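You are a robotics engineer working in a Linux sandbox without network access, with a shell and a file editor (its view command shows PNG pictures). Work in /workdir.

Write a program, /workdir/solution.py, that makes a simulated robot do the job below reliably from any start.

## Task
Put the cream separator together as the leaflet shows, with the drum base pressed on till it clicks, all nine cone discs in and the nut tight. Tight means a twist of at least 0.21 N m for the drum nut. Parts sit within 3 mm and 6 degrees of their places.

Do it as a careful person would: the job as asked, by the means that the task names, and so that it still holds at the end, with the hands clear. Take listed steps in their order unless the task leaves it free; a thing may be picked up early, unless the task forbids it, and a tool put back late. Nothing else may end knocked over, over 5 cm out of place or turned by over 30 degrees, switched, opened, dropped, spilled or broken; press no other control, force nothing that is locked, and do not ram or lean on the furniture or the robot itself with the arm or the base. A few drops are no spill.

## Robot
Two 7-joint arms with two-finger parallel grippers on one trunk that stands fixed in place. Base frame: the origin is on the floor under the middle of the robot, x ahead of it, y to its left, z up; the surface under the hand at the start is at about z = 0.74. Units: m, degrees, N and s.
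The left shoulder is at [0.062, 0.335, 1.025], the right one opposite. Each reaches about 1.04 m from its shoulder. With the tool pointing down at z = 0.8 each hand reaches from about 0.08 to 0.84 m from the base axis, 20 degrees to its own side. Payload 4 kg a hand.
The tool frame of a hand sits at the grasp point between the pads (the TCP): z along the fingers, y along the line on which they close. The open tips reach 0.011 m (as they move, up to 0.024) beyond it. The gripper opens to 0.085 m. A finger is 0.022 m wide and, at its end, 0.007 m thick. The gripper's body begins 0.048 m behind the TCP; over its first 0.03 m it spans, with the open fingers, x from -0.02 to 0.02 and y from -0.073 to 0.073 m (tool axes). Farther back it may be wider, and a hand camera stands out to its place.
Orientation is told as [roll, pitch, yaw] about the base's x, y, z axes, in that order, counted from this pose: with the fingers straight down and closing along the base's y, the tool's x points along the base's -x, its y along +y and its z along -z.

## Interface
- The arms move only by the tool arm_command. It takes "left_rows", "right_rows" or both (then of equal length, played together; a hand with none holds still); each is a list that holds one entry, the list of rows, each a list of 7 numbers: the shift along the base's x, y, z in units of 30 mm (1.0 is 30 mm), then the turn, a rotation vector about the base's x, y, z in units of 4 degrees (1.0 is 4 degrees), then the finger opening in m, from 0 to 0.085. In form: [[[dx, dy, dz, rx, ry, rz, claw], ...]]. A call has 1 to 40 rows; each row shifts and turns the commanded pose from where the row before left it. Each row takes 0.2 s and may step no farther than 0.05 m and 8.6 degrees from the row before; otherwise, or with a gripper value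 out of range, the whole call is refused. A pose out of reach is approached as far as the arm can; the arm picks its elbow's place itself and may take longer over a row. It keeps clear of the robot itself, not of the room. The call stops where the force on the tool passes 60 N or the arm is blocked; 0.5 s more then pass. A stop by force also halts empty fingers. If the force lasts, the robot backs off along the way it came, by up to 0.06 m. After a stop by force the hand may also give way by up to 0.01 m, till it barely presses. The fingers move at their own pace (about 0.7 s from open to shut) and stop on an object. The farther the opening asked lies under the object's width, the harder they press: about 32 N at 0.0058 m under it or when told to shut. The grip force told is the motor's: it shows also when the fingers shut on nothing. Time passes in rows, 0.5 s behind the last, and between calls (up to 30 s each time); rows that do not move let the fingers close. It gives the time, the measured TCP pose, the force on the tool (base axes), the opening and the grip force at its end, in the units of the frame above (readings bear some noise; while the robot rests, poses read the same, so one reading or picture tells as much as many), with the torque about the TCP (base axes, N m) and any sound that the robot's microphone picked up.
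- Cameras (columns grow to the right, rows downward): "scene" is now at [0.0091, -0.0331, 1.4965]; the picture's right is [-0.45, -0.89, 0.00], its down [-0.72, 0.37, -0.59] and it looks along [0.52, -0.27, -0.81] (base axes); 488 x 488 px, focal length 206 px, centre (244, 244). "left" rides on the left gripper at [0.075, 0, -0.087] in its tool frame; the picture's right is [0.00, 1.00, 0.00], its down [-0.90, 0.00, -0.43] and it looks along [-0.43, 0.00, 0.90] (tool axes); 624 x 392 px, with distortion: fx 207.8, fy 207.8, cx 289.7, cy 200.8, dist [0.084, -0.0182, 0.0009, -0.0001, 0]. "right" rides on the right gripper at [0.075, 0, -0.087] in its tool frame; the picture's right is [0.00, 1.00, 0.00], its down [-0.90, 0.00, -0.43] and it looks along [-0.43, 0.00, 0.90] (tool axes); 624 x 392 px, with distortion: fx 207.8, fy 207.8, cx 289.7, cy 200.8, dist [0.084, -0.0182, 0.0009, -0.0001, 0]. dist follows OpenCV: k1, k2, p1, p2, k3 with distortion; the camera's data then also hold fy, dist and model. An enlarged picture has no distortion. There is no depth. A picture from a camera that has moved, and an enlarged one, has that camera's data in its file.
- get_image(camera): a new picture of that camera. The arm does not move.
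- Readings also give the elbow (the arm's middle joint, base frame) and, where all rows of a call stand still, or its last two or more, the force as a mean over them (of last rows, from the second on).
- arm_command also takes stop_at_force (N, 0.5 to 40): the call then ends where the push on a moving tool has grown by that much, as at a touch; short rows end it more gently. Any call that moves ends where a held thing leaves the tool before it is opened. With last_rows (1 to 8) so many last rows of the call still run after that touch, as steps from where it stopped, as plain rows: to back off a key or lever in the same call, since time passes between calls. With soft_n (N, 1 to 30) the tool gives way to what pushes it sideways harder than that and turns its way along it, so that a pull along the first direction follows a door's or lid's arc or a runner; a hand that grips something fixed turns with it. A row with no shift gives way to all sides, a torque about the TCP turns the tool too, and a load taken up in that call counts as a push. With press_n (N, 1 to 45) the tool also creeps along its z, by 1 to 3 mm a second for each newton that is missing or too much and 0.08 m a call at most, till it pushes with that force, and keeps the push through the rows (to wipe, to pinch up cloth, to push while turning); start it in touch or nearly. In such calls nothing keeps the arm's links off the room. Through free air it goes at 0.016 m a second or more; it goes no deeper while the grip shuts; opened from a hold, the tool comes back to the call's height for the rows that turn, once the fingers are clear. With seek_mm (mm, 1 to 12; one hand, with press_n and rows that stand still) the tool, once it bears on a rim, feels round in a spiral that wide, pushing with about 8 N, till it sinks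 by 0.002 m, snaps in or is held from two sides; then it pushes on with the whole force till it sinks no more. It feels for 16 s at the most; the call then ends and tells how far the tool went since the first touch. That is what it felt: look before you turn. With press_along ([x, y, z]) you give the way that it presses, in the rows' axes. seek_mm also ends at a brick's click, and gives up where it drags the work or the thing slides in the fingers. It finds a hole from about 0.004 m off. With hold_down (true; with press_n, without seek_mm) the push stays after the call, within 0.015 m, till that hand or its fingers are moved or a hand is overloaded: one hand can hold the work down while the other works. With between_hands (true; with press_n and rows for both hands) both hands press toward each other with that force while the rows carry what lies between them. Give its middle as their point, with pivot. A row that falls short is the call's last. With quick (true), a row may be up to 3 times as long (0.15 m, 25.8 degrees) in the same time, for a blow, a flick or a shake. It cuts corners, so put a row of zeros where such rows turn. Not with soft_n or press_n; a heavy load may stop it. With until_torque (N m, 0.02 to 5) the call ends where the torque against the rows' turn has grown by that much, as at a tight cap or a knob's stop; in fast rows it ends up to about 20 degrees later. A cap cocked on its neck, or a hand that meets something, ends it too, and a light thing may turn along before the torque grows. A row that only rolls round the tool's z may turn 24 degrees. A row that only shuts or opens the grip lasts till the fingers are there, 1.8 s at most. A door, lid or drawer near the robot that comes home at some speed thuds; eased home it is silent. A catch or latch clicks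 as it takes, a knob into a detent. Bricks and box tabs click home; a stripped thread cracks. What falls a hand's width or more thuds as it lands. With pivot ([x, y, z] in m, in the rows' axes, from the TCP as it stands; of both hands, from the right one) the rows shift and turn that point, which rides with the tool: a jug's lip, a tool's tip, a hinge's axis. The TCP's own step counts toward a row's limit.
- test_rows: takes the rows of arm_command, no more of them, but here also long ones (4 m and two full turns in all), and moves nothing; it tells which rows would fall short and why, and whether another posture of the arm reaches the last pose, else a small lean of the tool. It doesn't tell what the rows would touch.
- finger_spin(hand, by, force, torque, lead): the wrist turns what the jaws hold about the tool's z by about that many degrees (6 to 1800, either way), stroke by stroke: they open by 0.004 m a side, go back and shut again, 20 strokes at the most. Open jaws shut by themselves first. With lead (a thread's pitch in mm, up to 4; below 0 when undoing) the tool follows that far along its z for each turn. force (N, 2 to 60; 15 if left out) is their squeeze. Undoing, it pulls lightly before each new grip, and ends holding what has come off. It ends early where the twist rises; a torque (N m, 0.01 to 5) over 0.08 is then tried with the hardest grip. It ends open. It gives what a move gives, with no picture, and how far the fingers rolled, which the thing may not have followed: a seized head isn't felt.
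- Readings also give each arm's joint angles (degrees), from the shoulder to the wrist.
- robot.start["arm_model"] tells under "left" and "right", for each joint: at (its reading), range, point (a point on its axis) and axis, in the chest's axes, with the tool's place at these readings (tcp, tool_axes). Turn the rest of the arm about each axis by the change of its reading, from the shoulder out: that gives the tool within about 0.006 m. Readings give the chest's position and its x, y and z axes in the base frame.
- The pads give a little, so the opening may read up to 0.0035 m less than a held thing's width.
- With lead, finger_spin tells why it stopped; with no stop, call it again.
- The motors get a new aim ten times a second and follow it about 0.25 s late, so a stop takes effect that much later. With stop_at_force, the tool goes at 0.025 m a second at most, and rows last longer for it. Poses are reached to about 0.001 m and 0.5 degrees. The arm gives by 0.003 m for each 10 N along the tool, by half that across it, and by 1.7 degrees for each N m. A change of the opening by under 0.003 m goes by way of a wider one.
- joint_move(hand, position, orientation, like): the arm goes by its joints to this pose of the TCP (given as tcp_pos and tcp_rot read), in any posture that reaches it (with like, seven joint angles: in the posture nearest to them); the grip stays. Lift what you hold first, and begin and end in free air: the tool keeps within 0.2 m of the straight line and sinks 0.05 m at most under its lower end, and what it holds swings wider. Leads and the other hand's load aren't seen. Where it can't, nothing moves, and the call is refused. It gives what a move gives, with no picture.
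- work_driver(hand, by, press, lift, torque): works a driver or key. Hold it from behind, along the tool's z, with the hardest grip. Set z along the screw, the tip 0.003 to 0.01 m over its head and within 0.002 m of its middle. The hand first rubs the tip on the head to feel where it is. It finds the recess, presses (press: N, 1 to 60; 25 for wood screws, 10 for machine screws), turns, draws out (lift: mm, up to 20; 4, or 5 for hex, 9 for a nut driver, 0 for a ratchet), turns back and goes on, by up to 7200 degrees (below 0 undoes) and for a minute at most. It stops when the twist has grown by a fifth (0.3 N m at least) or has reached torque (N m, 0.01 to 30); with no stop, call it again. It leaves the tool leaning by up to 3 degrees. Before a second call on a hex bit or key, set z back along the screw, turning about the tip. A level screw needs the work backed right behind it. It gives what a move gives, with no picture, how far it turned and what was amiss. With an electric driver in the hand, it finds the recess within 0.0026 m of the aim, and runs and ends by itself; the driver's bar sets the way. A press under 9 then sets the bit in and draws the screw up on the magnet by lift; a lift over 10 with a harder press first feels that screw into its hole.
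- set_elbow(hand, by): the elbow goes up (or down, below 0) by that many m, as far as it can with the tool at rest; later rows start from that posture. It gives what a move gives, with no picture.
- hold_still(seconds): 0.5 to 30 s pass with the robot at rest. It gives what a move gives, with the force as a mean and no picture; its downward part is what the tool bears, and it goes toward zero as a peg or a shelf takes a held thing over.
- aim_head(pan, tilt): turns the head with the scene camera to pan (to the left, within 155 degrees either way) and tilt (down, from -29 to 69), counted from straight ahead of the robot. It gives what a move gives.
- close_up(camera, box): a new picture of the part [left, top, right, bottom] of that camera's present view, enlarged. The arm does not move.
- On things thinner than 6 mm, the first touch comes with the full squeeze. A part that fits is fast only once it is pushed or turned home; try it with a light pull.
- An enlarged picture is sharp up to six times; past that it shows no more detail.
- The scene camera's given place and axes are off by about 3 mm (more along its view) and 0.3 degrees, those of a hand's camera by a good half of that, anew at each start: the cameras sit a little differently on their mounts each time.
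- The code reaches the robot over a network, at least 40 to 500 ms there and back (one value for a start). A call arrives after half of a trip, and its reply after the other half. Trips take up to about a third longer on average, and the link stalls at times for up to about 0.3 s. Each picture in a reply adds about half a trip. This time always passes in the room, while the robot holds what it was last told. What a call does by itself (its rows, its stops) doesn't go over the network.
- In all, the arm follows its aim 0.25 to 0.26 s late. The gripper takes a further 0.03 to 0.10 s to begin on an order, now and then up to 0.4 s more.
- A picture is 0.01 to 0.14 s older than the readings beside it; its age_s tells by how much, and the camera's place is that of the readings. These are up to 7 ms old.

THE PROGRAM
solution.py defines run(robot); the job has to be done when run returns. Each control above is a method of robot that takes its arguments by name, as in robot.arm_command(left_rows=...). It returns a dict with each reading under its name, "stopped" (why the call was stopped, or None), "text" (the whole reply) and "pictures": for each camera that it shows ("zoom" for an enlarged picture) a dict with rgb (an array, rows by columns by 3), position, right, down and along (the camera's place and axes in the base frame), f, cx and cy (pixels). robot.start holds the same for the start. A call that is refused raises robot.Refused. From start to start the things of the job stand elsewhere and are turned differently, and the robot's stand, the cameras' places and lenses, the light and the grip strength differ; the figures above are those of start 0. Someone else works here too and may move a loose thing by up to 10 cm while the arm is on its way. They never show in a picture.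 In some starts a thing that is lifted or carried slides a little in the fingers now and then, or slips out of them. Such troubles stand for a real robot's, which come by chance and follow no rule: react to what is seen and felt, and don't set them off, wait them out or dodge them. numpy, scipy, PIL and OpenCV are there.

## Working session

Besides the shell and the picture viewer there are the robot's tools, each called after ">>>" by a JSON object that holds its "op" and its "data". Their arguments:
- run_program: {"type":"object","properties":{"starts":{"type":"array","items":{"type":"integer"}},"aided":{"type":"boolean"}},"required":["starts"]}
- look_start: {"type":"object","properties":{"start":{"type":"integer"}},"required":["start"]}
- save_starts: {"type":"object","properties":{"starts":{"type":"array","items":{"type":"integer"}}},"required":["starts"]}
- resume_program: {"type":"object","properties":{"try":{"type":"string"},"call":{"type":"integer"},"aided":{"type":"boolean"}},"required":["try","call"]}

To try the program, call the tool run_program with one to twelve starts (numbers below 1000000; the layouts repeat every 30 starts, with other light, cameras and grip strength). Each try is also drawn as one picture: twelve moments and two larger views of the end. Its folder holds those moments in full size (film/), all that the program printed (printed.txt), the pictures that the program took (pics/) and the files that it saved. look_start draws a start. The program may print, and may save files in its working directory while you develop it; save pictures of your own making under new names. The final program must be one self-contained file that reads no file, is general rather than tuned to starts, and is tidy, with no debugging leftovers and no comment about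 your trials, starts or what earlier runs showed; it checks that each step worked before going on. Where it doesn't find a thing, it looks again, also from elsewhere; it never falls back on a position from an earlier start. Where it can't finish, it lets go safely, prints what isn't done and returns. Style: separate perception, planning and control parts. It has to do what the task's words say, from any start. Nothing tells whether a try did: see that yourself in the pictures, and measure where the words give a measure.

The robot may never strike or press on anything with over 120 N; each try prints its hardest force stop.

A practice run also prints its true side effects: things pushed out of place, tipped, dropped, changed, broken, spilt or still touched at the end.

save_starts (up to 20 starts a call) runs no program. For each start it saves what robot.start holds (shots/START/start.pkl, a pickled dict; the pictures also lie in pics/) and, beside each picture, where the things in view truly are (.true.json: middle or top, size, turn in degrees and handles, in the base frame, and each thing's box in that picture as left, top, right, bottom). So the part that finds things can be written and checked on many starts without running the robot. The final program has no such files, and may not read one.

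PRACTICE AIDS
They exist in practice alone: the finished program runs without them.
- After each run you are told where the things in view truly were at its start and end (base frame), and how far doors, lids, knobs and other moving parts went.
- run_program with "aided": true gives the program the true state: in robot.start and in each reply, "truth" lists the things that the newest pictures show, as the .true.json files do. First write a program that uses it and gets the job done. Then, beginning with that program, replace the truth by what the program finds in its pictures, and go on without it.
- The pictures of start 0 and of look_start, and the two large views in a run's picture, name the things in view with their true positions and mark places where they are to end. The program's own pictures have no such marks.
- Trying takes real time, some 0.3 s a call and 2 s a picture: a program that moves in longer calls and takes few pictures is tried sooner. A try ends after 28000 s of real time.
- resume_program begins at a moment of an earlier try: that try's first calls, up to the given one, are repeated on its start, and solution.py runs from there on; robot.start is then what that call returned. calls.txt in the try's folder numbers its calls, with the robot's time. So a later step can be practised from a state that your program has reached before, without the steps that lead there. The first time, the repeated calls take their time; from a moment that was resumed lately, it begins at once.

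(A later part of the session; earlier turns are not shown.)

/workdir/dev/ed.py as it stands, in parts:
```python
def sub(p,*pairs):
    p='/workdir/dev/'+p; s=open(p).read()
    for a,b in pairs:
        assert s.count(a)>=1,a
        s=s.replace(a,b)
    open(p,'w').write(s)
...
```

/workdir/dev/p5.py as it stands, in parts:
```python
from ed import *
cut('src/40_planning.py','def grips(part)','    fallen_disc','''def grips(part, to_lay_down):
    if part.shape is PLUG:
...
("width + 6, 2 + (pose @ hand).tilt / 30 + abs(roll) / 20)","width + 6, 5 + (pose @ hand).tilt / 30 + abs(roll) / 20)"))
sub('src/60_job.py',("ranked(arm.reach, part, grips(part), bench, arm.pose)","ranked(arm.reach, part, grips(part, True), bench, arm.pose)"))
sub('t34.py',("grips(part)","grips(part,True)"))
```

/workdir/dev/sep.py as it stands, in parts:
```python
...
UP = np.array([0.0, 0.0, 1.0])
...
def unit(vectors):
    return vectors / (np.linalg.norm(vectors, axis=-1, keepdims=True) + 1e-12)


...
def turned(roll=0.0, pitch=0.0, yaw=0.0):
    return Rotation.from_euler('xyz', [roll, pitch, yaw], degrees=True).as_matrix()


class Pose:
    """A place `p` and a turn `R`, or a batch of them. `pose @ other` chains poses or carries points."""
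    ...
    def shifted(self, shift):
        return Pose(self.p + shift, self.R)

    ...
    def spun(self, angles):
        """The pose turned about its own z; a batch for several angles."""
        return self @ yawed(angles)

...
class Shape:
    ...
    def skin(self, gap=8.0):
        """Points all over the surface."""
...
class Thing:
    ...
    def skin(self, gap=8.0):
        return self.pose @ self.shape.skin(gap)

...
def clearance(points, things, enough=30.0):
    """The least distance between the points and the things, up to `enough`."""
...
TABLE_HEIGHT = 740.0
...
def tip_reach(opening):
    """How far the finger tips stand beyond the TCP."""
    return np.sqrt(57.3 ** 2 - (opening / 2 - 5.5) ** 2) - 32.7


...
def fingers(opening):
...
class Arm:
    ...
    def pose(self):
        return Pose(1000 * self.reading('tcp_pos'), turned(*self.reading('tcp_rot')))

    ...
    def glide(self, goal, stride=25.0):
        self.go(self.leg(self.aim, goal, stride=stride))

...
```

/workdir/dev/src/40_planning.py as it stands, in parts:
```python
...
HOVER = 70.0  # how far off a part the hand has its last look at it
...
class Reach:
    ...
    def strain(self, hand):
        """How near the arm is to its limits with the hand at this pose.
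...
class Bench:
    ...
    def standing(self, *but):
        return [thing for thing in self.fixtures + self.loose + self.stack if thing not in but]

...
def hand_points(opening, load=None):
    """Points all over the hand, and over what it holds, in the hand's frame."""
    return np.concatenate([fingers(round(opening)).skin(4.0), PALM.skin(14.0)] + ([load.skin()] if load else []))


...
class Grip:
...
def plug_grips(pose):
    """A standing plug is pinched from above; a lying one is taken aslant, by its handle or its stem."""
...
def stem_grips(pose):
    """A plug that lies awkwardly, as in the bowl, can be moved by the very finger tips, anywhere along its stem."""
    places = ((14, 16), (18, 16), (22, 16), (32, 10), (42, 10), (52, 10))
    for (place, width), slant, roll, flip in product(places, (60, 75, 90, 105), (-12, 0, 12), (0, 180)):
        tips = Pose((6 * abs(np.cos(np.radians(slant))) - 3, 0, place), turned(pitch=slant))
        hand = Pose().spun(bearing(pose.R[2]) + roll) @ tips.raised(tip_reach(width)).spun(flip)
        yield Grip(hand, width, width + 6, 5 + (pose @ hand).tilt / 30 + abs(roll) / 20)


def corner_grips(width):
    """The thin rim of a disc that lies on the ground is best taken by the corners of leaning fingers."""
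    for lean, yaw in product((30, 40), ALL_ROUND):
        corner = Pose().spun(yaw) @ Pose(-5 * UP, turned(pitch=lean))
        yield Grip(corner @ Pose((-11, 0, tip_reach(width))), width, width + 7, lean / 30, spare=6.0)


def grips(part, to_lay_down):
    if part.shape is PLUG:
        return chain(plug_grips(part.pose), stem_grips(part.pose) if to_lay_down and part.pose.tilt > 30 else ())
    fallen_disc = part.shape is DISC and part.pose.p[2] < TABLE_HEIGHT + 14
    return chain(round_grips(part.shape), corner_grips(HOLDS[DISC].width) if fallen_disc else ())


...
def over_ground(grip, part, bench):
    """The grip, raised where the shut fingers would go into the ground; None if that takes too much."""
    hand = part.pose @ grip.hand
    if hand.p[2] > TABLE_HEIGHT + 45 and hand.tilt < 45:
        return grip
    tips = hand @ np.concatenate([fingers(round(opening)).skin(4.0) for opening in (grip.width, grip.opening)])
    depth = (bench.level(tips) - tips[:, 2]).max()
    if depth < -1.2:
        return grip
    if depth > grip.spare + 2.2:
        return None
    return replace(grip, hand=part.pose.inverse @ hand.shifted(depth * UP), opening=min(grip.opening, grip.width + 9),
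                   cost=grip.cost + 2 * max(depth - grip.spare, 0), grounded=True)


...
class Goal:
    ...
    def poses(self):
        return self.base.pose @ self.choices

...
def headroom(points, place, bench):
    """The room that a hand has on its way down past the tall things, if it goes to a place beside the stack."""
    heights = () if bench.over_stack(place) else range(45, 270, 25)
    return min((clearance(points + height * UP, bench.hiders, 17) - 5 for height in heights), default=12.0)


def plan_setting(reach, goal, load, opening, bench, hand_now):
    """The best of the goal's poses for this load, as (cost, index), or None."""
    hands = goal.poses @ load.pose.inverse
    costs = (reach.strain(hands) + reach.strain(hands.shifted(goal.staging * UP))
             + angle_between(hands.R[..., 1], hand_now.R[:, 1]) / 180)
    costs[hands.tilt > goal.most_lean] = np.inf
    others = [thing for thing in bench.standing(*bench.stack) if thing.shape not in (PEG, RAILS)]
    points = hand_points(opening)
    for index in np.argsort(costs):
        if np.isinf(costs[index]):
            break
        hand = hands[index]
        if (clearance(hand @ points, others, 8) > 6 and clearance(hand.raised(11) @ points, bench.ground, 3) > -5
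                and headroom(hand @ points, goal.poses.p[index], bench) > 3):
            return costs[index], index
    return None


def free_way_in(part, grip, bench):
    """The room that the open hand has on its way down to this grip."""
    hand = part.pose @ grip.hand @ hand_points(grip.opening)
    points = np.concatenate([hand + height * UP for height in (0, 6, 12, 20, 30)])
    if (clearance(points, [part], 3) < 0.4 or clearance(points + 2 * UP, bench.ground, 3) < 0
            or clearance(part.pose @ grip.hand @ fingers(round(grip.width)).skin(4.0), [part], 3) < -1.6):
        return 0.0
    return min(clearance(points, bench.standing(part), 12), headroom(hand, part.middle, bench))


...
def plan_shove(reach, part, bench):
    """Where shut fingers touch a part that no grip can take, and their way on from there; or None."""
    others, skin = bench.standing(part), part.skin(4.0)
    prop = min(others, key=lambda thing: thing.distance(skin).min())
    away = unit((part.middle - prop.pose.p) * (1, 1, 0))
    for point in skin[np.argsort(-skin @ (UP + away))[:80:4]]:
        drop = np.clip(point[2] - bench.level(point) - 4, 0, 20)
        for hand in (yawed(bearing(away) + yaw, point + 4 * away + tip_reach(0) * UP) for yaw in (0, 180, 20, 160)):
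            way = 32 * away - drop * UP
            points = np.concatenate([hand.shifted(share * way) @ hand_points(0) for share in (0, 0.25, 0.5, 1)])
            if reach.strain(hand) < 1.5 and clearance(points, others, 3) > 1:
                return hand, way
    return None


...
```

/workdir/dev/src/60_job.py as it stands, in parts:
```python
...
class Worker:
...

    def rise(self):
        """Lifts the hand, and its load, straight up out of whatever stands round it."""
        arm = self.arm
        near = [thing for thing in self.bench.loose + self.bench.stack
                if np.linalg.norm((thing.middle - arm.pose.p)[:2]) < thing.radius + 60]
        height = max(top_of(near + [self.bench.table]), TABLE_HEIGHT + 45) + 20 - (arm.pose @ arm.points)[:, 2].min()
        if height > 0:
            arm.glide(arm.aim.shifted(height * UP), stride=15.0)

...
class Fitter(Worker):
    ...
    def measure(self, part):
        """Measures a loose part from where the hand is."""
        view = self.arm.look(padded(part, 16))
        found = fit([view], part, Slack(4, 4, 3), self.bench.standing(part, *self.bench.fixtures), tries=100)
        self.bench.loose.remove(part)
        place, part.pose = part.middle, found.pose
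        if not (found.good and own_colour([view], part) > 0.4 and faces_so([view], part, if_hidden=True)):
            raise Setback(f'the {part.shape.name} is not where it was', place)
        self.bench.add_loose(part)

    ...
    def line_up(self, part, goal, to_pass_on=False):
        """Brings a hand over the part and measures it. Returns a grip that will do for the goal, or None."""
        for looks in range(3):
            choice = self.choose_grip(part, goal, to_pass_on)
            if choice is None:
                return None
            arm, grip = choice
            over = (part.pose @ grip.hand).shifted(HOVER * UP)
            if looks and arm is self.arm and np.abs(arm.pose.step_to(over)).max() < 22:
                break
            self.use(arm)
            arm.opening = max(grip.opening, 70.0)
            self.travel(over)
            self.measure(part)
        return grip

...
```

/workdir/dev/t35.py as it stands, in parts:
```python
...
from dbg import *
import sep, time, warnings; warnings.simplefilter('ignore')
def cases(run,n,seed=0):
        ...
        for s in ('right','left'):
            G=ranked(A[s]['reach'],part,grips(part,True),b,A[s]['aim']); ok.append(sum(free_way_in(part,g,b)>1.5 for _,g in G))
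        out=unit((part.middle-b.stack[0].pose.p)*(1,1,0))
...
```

```bash
cd /workdir/dev; cat > p6.py <<'EOF'
from ed import *
sub('src/40_planning.py',
("""    return min((clearance(points + height * UP, bench.hiders, 17) - 5 for height in heights), default=12.0)
""","""    return min((clearance(points + height * UP, bench.hiders, 17) for height in heights), default=17.0)


def way_out(points, place, bench):
    \"\"\"How a hand at a low place has to shift, away from the stack, to be clear of what overhangs it.\"\"\"
    if bench.stack and place[2] < TABLE_HEIGHT + 90:
        for shift in np.outer((0, 25, 50, 75), unit((place - bench.stack[0].pose.p) * (1, 1, 0))):
            if headroom(points + shift, place, bench) > 7:
                return shift
    return np.zeros(3)
"""),
("headroom(hand @ points, goal.poses.p[index], bench) > 3","headroom(hand @ points, goal.poses.p[index], bench) > 8"),
("""    hand = part.pose @ grip.hand @ hand_points(grip.opening)
    points = np.concatenate([hand + height * UP for height in (0, 6, 12, 20, 30)])
""","""    pose = part.pose @ grip.hand
    hand = pose @ hand_points(grip.opening)
    points = np.concatenate([hand + height * UP for height in (0, 6, 12, 20, 30)])
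"""),
("clearance(part.pose @ grip.hand @ fingers(round(grip.width)).skin(4.0), [part], 3)","clearance(pose @ fingers(round(grip.width)).skin(4.0), [part], 3)"),
("""    return min(clearance(points, bench.standing(part), 12), headroom(hand, part.middle, bench))
""","""    room = clearance(points, bench.standing(part), 12)
    if room > 0 and (aside := way_out(hand, pose.p, bench)).any():
        points = np.concatenate([hand + (HOVER - 15) * UP, hand + 30 * UP + aside / 2, hand + 30 * UP + aside])
        return min(room, clearance(points, bench.standing(part), 2.5))
    return min(room, headroom(hand, part.middle, bench) - 5)
"""),
("""            if reach.strain(hand) < 1.5 and clearance(points, others, 3) > 1:
""","""            if (reach.strain(hand) < 1.5 and clearance(points, others, 3) > 1
                    and headroom(hand @ hand_points(0), part.middle, bench) > 1):
"""),
("(60, 75, 90, 105), (-12, 0, 12)","(60, 75, 90, 105, 125), (-12, 0, 12)"),
("""def corner_grips(width):""","""def wing_grips(pose):
    \"\"\"A plug that lies along the side of something can be moved by the outer wing of its handle.\"\"\"
    for side, lean, flip in product((1, -1), (35, 45), (0, 180)):
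        corner = Pose((-5, 19 * side, 74), turned(pitch=90, yaw=lean * side)).spun(90)
        hand = Pose().spun(0 if pose.R[2, 0] > 0 else 180) @ corner @ Pose((-11 * side, 0, tip_reach(18)))
        yield Grip(hand.spun(flip), 18.0, 27.0, 6.0, spare=2.0)


def corner_grips(width):"""),
("""        return chain(plug_grips(part.pose), stem_grips(part.pose) if to_lay_down and part.pose.tilt > 30 else ())
""","""        weak = chain(stem_grips(part.pose), wing_grips(part.pose)) if to_lay_down and part.pose.tilt > 30 else ()
        return chain(plug_grips(part.pose), weak)
"""))
sub('src/60_job.py',
("""    def rise(self):
        \"\"\"Lifts the hand, and its load, straight up out of whatever stands round it.\"\"\"
        arm = self.arm
""","""    def back_out(self):
        \"\"\"Draws the hand, and its load, out from under what overhangs them.\"\"\"
        arm = self.arm
        aside = way_out(arm.pose @ arm.points, arm.pose.p, self.bench)
        if aside.any():
            arm.glide(arm.aim.shifted(30 * UP), stride=15.0)
            arm.glide(arm.aim.shifted(aside), stride=15.0)

    def rise(self):
        \"\"\"Lifts the hand, and its load, straight up out of whatever stands round it.\"\"\"
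        arm = self.arm
        self.back_out()
"""),
("""            over = (part.pose @ grip.hand).shifted(HOVER * UP)
""","""            hand = part.pose @ grip.hand
            over = hand.shifted(HOVER * UP + way_out(hand @ hand_points(grip.opening), hand.p, self.bench))
"""),
("""        self.bench.loose.remove(part)

    def fetch""","""        self.bench.loose.remove(part)
        self.back_out()

    def fetch"""))
EOF
python3 p6.py; python3 build.py; sed -i 's/ok.append(sum(free_way_in(part,g,b)>1.5 for _,g in G))/ok.append(dict(Counter(round(g.width) for _,g in G if free_way_in(part,g,b)>1.5)))/' t35.py; sed -i 's/^import sep, time/from collections import Counter\nimport sep, time/' t35.py; time python3 t35.py 027_start120
```

```text
r123 a6 handle-out 37 gap 24 [{34: 3, 10: 25, 16: 19, 18: 2}, {}]
r118 a218 handle-out 23 gap 13 [{18: 2, 10: 2}, {10: 1, 16: 3}]
r123 a337 handle-out 24 gap 18 [{34: 1, 10: 18, 18: 8, 16: 21}, {18: 2}]
r115 a353 handle-out 119 gap 17 [{10: 19, 16: 27, 18: 2}, {}]
r128 a175 handle-out 161 gap 12 [{16: 12, 10: 4}, {10: 12, 16: 24}]
r93 a214 handle-out 73 gap 14 [{}, {34: 1}]
r86 a320 handle-out 96 gap 2 [{18: 4, 16: 5}, {}]
r87 a287 handle-out 92 gap 5 [{18: 4}, {}]
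r101 a342 handle-out 69 gap 19 [{34: 5, 10: 11}, {}]
r105 a179 handle-out 104 gap 15 [{}, {}]
r79 a336 handle-out 73 gap 0 [{18: 1}, {}]
r133 a334 handle-out 31 gap 30 [{34: 1, 10: 22, 18: 8, 16: 20}, {18: 2}]
r134 a311 handle-out 34 gap 30 [{34: 2, 10: 25, 16: 21, 18: 8}, {}]
r130 a289 handle-out 167 gap 18 [{10: 27, 16: 45, 18: 1}, {}]
r118 a15 handle-out 153 gap 5 [{10: 18, 16: 20, 18: 3}, {}]
r117 a10 handle-out 5 gap 9 [{34: 2, 10: 12, 18: 8, 16: 17}, {18: 4}]
r104 a273 handle-out 61 gap 21 [{34: 3, 10: 10, 18: 4, 16: 3}, {}]
r86 a320 handle-out 85 gap 8 [{18: 2}, {}]
r125 a214 handle-out 161 gap 12 [{16: 3, 10: 2}, {16: 3}]
r134 a176 handle-out 103 gap 30 [{16: 8, 10: 8}, {10: 7, 16: 3}]
r92 a358 handle-out 67 gap 10 [{34: 3, 10: 3}, {}]
r123 a317 handle-out 76 gap 30 [{34: 8, 10: 33, 16: 30, 18: 1}, {}]
r130 a345 handle-out 75 gap 30 [{34: 8, 10: 44, 16: 36}, {}]
r88 a310 handle-out 101 gap 2 [{18: 2, 16: 6}, {}]
r117 a241 handle-out 177 gap 8 [{16: 23, 10: 13}, {}]
r109 a352 handle-out 123 gap 9 [{10: 14, 16: 33}, {}]
r110 a208 handle-out 138 gap 1 [{18: 2, 10: 1, 16: 3}, {10: 3, 16: 6}]
r130 a276 handle-out 130 gap 24 [{16: 40, 18: 4, 10: 23}, {}]
r104 a166 handle-out 118 gap 6 [{}, {}]
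r103 a291 handle-out 65 gap 20 [{10: 4}, {}]
real	2m32.406s
user	2m32.215s
sys	0m0.140s
```

```bash
cd /workdir/dev; ls; wc -l src/*; ls ../runs | tail -20; awk 'length>120{print FILENAME": "FNR}' src/*.py
```

```text
ba.py
ba1.py
ba2.py
ba3.py
ba4.py
build.py
dbg.py
drops.py
e1.py
e2.py
e3.py
e4.py
e5.py
ed.py
fl.sh
h2.py
hooks.py
hough.py
kin.py
lg.sh
lib0.py
m2.py
m3.py
m4.py
m5.py
mix.py
mont.py
mv.py
nonut.py
p1.py
p2.py
p3.py
p4.py
p5.py
p6.py
sep.py
src
st1.py
st2.py
survey_test.py
t.py
t10.py
t11.py
t12.py
t13.py
t14.py
t15.py
t16.py
t17.py
t18.py
t19.py
t2.py
t20.py
t21.py
t22.py
t23.py
t24.py
t25.py
t26.py
t27.py
t28.py
t29.py
t3.py
t30.py
t31.py
t32.py
t33.py
t34.py
t35.py
t4.py
t5.py
t6.py
t7.py
t8.py
t9.py
tools.py
top.py
u1.py
x1.py
x2.py
x3.py
x4.py
x5.py
z1.py
   255 src/10_geometry.py
   139 src/20_kit.py
   211 src/30_perception.py
   311 src/32_search.py
   612 src/40_planning.py
   263 src/50_control.py
   766 src/60_job.py
  2557 total
027_start130
027_start131
027_start132
027_start134
027_start135
027_start136
027_start137
027_start138
028_start150
028_start151
028_start153
028_start155
028_start158
028_start160
028_start161
028_start162
028_start164
028_start166
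028_start168
028_start169
```

```bash
cd /workdir/dev; cat build.py; cat drops.py; cat top.py; cat kin.py
```

```text
import glob,sys,zlib,base64
src=''.join(open(f).read() for f in sorted(glob.glob('/workdir/dev/src/[0-9]*.py'))).rstrip()+'\n'
open('/workdir/dev/sep.py','w').write(src)
if len(sys.argv)>1:
    out=src
    if sys.argv[1]!='final':
        out+='\n\n'+open('/workdir/dev/hooks.py').read()+'_UPTO = None\n'
        for f in sys.argv[2:]:
            if f.endswith('.pkl'): out+='_STATE = %r\n'%base64.b64encode(zlib.compress(open(f,'rb').read()))
            elif f.isdigit(): out+='_UPTO = %s\n'%f
            else: out+='\n\n'+open('/workdir/dev/'+f).read()
    open('/workdir/solution.py','w').write(out)
# forced drops at a random point of the carry; parts that cannot be recovered are skipped
_D = dict(rng=None, tried=set(), p=0.6, upto=1.0)
_travel0 = Arm.travel
def _travel_drop(self, goal, obstacles):
    job = _JOB[0]
    if job is None or not self.load or 'stage' not in _where(): return _travel0(self, goal, obstacles)
    if _D['rng'] is None: _D['rng'] = np.random.default_rng(int(abs(job.bench.stack[0].pose.p[1]) * 1000))
    key = len(ORDER) - len(job.bench.to_mount), len(ORDER)
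    first = key not in _D['tried']; _D['tried'].add(key)
    if not first or _D['rng'].random() > _D['p']: return _travel0(self, goal, obstacles)
    legs = plan_route(self.reach, self.aim, goal, self.turn_to(goal), self.points, obstacles, True)
    strides = [20.0] + [42.0] * (len(legs) - 2) + [25.0]
    poses = [pose for leg, stride in zip(legs, strides) if leg[2] or np.linalg.norm(leg[0].step_to(leg[1])) > 0.1 for pose in self.leg(*leg, stride)]
    k = int(_D['rng'].integers(1, len(poses)))
    if _D.get('zone'):
        d = [np.linalg.norm(((q @ self.load.pose).p - job.bench.stack[0].pose.p)[:2]) for q in poses]
        ks = [i for i in range(1, len(poses) - 1) if 8 < d[i] < 62] or [len(poses) - 3]
        k = int(_D['rng'].choice(ks))
    if k > 36:
        self.play(poses[:k - 20]); poses = poses[k - 20:]; k = 20
    way = [self.aim, *poses[:k + 2]]
    rows = [[*map(float, a.step_to(b) / (30, 30, 30, 4, 4, 4)), float(self.opening if i < k else min(self.width + 5, 85)) / 1000] for i, (a, b) in enumerate(zip(way, way[1:]))]
    _p('!! DROP', self.load.shape.name, 'row', k, 'of', len(poses), _ps(way[k] @ self.load.pose))
    self.opening = min(self.width + 5, 85)
    self.link.call('arm_command', **{f'{self.side}_rows': [rows]})
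    self.aim = self.pose
    lost, self.load = Thing(self.load.shape, self.load_pose), None
    raise Setback(f'the {lost.shape.name} left the fingers', lost.middle)
Arm.travel = _travel_drop
def _skip(job):
    global ORDER
    i = len(job.bench.stack) - 1; shape = ORDER[i]
    ORDER = ORDER[:i] + ORDER[i + 1:]
    extra = [t for t in job.bench.loose if t.shape is shape][job.bench.to_mount.count(shape):]
    job.bench.fixtures += extra; job.bench.loose = [t for t in job.bench.loose if t not in extra]; job.lost_at = None
class _Skipped(Exception): pass
_insert0 = Job.insert
def _insert_nonut(self, goal):
    if self.arm.load.shape is not NUT: return _insert0(self, goal)
    self.stage(goal); self.put_back(); raise _Skipped()
Job.insert = _insert_nonut
def _only(job, shapes):
    global ORDER
    ORDER = tuple(shapes)
    keep = []
    for t in sorted(job.bench.loose, key=lambda t: np.linalg.norm(t.pose.p - job.bench.stack[0].pose.p)):
        (keep if ORDER.count(t.shape) > sum(k.shape is t.shape for k in keep) else job.bench.fixtures).append(t)
    job.bench.loose = keep
def _setup(job): pass
def run(robot):
    try:
        if _STATE: job = _restore(robot, _STATE)
        else:
            job = Job(robot)
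            job.persist(job.get_ready)
            _setup(job)
        while job.bench.to_mount and len(job.bench.stack) - 1 < (_UPTO or 99):
            shape = job.bench.to_mount[0]
            try: job.persist(job.mount, tries=7)
            except _Skipped: _skip(job)
            except Exception as e:
                _p(_tb.format_exc() if not isinstance(e, Setback) else '', '!! GAVE UP', shape.name); _print('GAVE UP', shape.name, repr(e))
                if shape in (DRUM, MILK_SPOUT, CREAM_SPOUT, CHAMBER, BOWL) or _D.get('zone'): raise
                job.give_up(); _skip(job)
        _checkpoint(job, 'end')
        job.park(job.arm)
    except Exception as e:
        _p(_tb.format_exc()); _print('FAILED', repr(e)); _pk.dump(_FITS, open('fits.pkl', 'wb'))
Job.insert = _insert0
def _setup(job):
    _only(job, (MILK_SPOUT, CREAM_SPOUT, CHAMBER, FLOAT, BOWL, PLUG)); _D['zone'] = True
_travel1 = Arm.travel
def _travel_plug(self, goal, obstacles):
    _D['p'] = 0.6 if self.load and self.load.shape is PLUG else 0.0
    return _travel1(self, goal, obstacles)
Arm.travel = _travel_plug
"""Kinematic dry run of the planning: python3 kin.py FIRSTPART SEED0 N RUN..."""
from dbg import *
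import sep, time, warnings; warnings.simplefilter('ignore')
class Fake:
    class Refused(Exception): pass
    def __init__(s):
        s.start=pickle.load(open('/workdir/shots/0/start.pkl','rb')); s.pose={}; s.roll={}; s.w={}
        for side,sg in (('left',1),('right',-1)):
            s.pose[side]=yawed(130*sg,(370,660*sg,1150)); s.roll[side]=130.*sg; s.w[side]=85.
        s.reach={side:Reach(np.array([62,335.*sg,1025])) for side,sg in (('left',1),('right',-1))}
        s.start=dict(s.start,**s.reply()); s.limit=None; s.bench=None; s.least=99; s.who=None
    def reply(s):
        r=dict(stopped=None,text='')
        for side,sg in (('left',1),('right',-1)):
            p=s.pose[side]; e,w=s.reach[side].joints(p); b=bearing(w)
            r[side+'_tcp_pos']=p.p/1000; r[side+'_tcp_rot']=Rotation.from_matrix(p.R).as_euler('xyz',degrees=True)
            r[side+'_gripper_width']=s.w[side]/1000; r[side+'_elbow']=(s.reach[side].shoulder+e)/1000
            r[side+'_joint angles']=[-sg*b,0,0,0,0,0,-sg*(s.roll[side]-b-180*sg)]
        return r
    def arm_command(s,**k):
        for side in ('left','right'):
            for row in k.get(side+'_rows',[[]])[0]:
                assert np.linalg.norm(row[:3])*30<=50 and np.linalg.norm(row[3:6])*4<=8.6,row
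                q=s.pose[side].stepped(np.array(row[:6])*(30,30,30,4,4,4))
                s.roll[side]+=wrapped(bearing(q.R[:,1])-bearing(s.pose[side].R[:,1])); s.pose[side]=q
                if not JOB[0].arms[side].load: s.w[side]=row[6]*1000
                c=clearance(q@hand_points(s.w[side]),s.bench.hiders,20)
                if c<s.least and not s.bench.over_stack(q.p) and np.linalg.norm((q.p-s.bench.stack[0].pose.p)[:2])>80: s.least,s.who=c,(s.bench.to_mount[0].name,q.p.round())
        return s.reply()
JOB=[None]; LOG=[]
_pr=sep.plan_route
def pr(reach,start,end,turn,points,obstacles,keep_low):
    legs=_pr(reach,start,end,turn,points,obstacles,keep_low)
    if legs and sys._getframe(1).f_code.co_name=='go_round':
        hs=batch([p for l in legs for p in sweep(l[0],l[1],l[2],np.linspace(0,1,int(np.linalg.norm(l[0].p-l[1].p)/15)+3))[1:-1]])
        bad=int(np.isinf(reach.strain(hs)).sum()); f=reach.faults(hs)-20*bad
        if bad>1: LOG.append(f'{JOB[0].bench.to_mount[0].name if JOB[0].bench.to_mount else ""}:{"L" if reach.shoulder[1]>0 else "R"} unreachable {bad} sing {f} {start.p.round()}->{end.p.round()}')
        if bad>3: reach.shunned+=end.spun(ALL_ROUND[::6]); raise Setback('unreachable')
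    return legs
sep.plan_route=pr
class Dry(Job):
    def measure(s,part): pass
    def measure_load(s,also=()): return True
    def grasp(s,arm,part,grip,way):
        hand=part.pose@grip.hand; arm.opening=grip.opening; arm.glide(hand); arm.set_fingers(grip.width); arm.reach.shunned.clear()
        arm.load,arm.load_width=Thing(part.shape,arm.pose.inverse@part.pose),arm.width
    def lower(s,pose,goal,height): s.arm.glide(s.hand_for(pose,height)); return True
    def read_label(s,views=()): s.go_to_see(s.bench.stack[0].pose@(150,0,30),240*AHEAD); return True
    def lay_elsewhere(s,part,goal):
        r=super().lay_elsewhere(part,goal); LOG.append(f'lay {part.shape.name} {r} {s.arm.side} {s.origin and s.origin.p.round()}'); return r
    def insert(s,goal):
        pose=s.choose_pose(goal); s.travel(s.hand_for(pose,goal.staging)); s.lower(pose,goal,s.release_height(pose)); LOG.append(f'ins {s.arm.side[0]} lean {s.arm.pose.tilt:.0f} w{s.arm.width:.0f} rel {s.release_height(pose)}') if s.arm.load.shape is PLUG else 0; s.done=s.release(); s.done.pose=pose; return s.done
    done=None
    def turn_in_seat(s,goal):
        pose=s.choose_pose(goal); super().turn_in_seat(goal); s.done=s.bench.loose[-1]; LOG.append(f'turn {s.arm.side[0]} off {misfit(PLUG,s.done.pose,goal).round(1)} q7 {s.arm.reading("joint angles")[6]:.0f}'); s.done.pose=pose
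    def confirm(s,shape,goal):
        if s.done not in s.bench.loose: return False
        s.bench.loose.remove(s.done); s.bench.stack.append(s.done); s.lost_at=None; return True
def dry(run,first,seed):
    fs=sorted(glob.glob(f'/workdir/runs/{run}/state*.pkl')); st=None
    for f in fs:
        n,tag,x=pickle.load(open(f,'rb'))
        if tag==first: st=dec(x); break
    if st is None: return
    robot=Fake(); job=Dry(robot); JOB[0]=job; job.arm=job.arms[st['arm']]; b=job.bench=robot.bench=st['bench']; LOG.clear(); rng=np.random.default_rng(seed)
    if seed:
        h=b.stack[0]; b.move_stack(h,h.pose.spun(rng.uniform(-12,12)+rng.choice([0,0,0,0,90,-90,180])))
        for p in b.loose:
            if p.shape in (PLUG,*SPOUTS):
                for _ in range(20):
                    q=p.pose.stepped(np.r_[0,0,0,0,0,rng.uniform(0,360)],p.middle if p.shape is PLUG else None)
                    if p.pose.tilt<30 and p.shape is PLUG or clearance(q@p.shape.skin(),b.standing(p))>12: p.pose=q; break
    t=time.time()
    try:
        while b.to_mount:
            if not b.waiting(b.to_mount[0]) and not job.arm.load: LOG.append('unknown '+b.to_mount[0].name); break
            job.persist(job.mount,6)
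        job.park(job.arm)
    except Setback as e: LOG.append('FAILED '+str(e))
    print(run,seed,f'{time.time()-t:.0f}s least {robot.least:.0f}',robot.who if robot.least<8 else '',' | '.join(LOG),flush=True)
if __name__=='__main__':
    for run in sys.argv[4:]:
        for seed in range(int(sys.argv[2]),int(sys.argv[2])+int(sys.argv[3])): dry(run,sys.argv[1],seed)
```

```bash
cd /workdir/dev; python3 build.py; (timeout 500 python3 kin.py plug 0 2 027_start130 027_start131 027_start132 027_start134 027_start135 027_start136 > ../v/kin_a.txt 2>&1 &) ; timeout 500 python3 kin.py 'drum base' 0 1 027_start137 027_start138 027_start130 > ../v/kin_b.txt 2>&1; cat ../v/kin_a.txt ../v/kin_b.txt | cut -c1-400
```

```text
027_start130 0 14s least 19  ins r lean 60 w34 rel 0.0
027_start130 1 9s least 20  ins r lean 60 w34 rel 0.0
027_start131 0 21s least 20  ins r lean 45 w34 rel 0.0
027_start131 1 11s least 20  lay plug True right [ 621. -694.  757.] | ins r lean 75 w34 rel 0.0 | turn r off [0. 6. 0. 0.] q7 -11
027_start132 0 21s least 20  ins r lean 60 w34 rel 0.0
027_start132 1 14s least 20  lay plug True right [ 461. -548.  757.] | ins r lean 75 w34 rel 0.0 | turn r off [0. 6. 0. 0.] q7 73
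027_start134 0 14s least 20  ins r lean 45 w34 rel 0.0
027_start134 1 13s least 20  ins r lean 60 w34 rel 0.0
027_start135 0 9s least 14  ins r lean 0 w10 rel 0.0
027_start135 1 9s least 20  ins r lean 0 w10 rel 0.0
027_start136 0 21s least 20  ins r lean 45 w34 rel 0.0
027_start136 1 9s least 20  lay plug True right [ 623. -602.  757.] | ins r lean 75 w34 rel 0.0 | turn r off [0. 6. 0. 0.] q7 -17
027_start137 0 65s least 12  ins r lean 45 w34 rel 0.0
027_start138 0 63s least 12  lay drum nut True right [486. -83. 748.] | lay plug True right [ 501. -724.  758.] | ins r lean 75 w34 rel 0.0 | turn r off [0. 6. 0. 0.] q7 -95
027_start130 0 80s least 11  ins r lean 60 w34 rel 0.0
```

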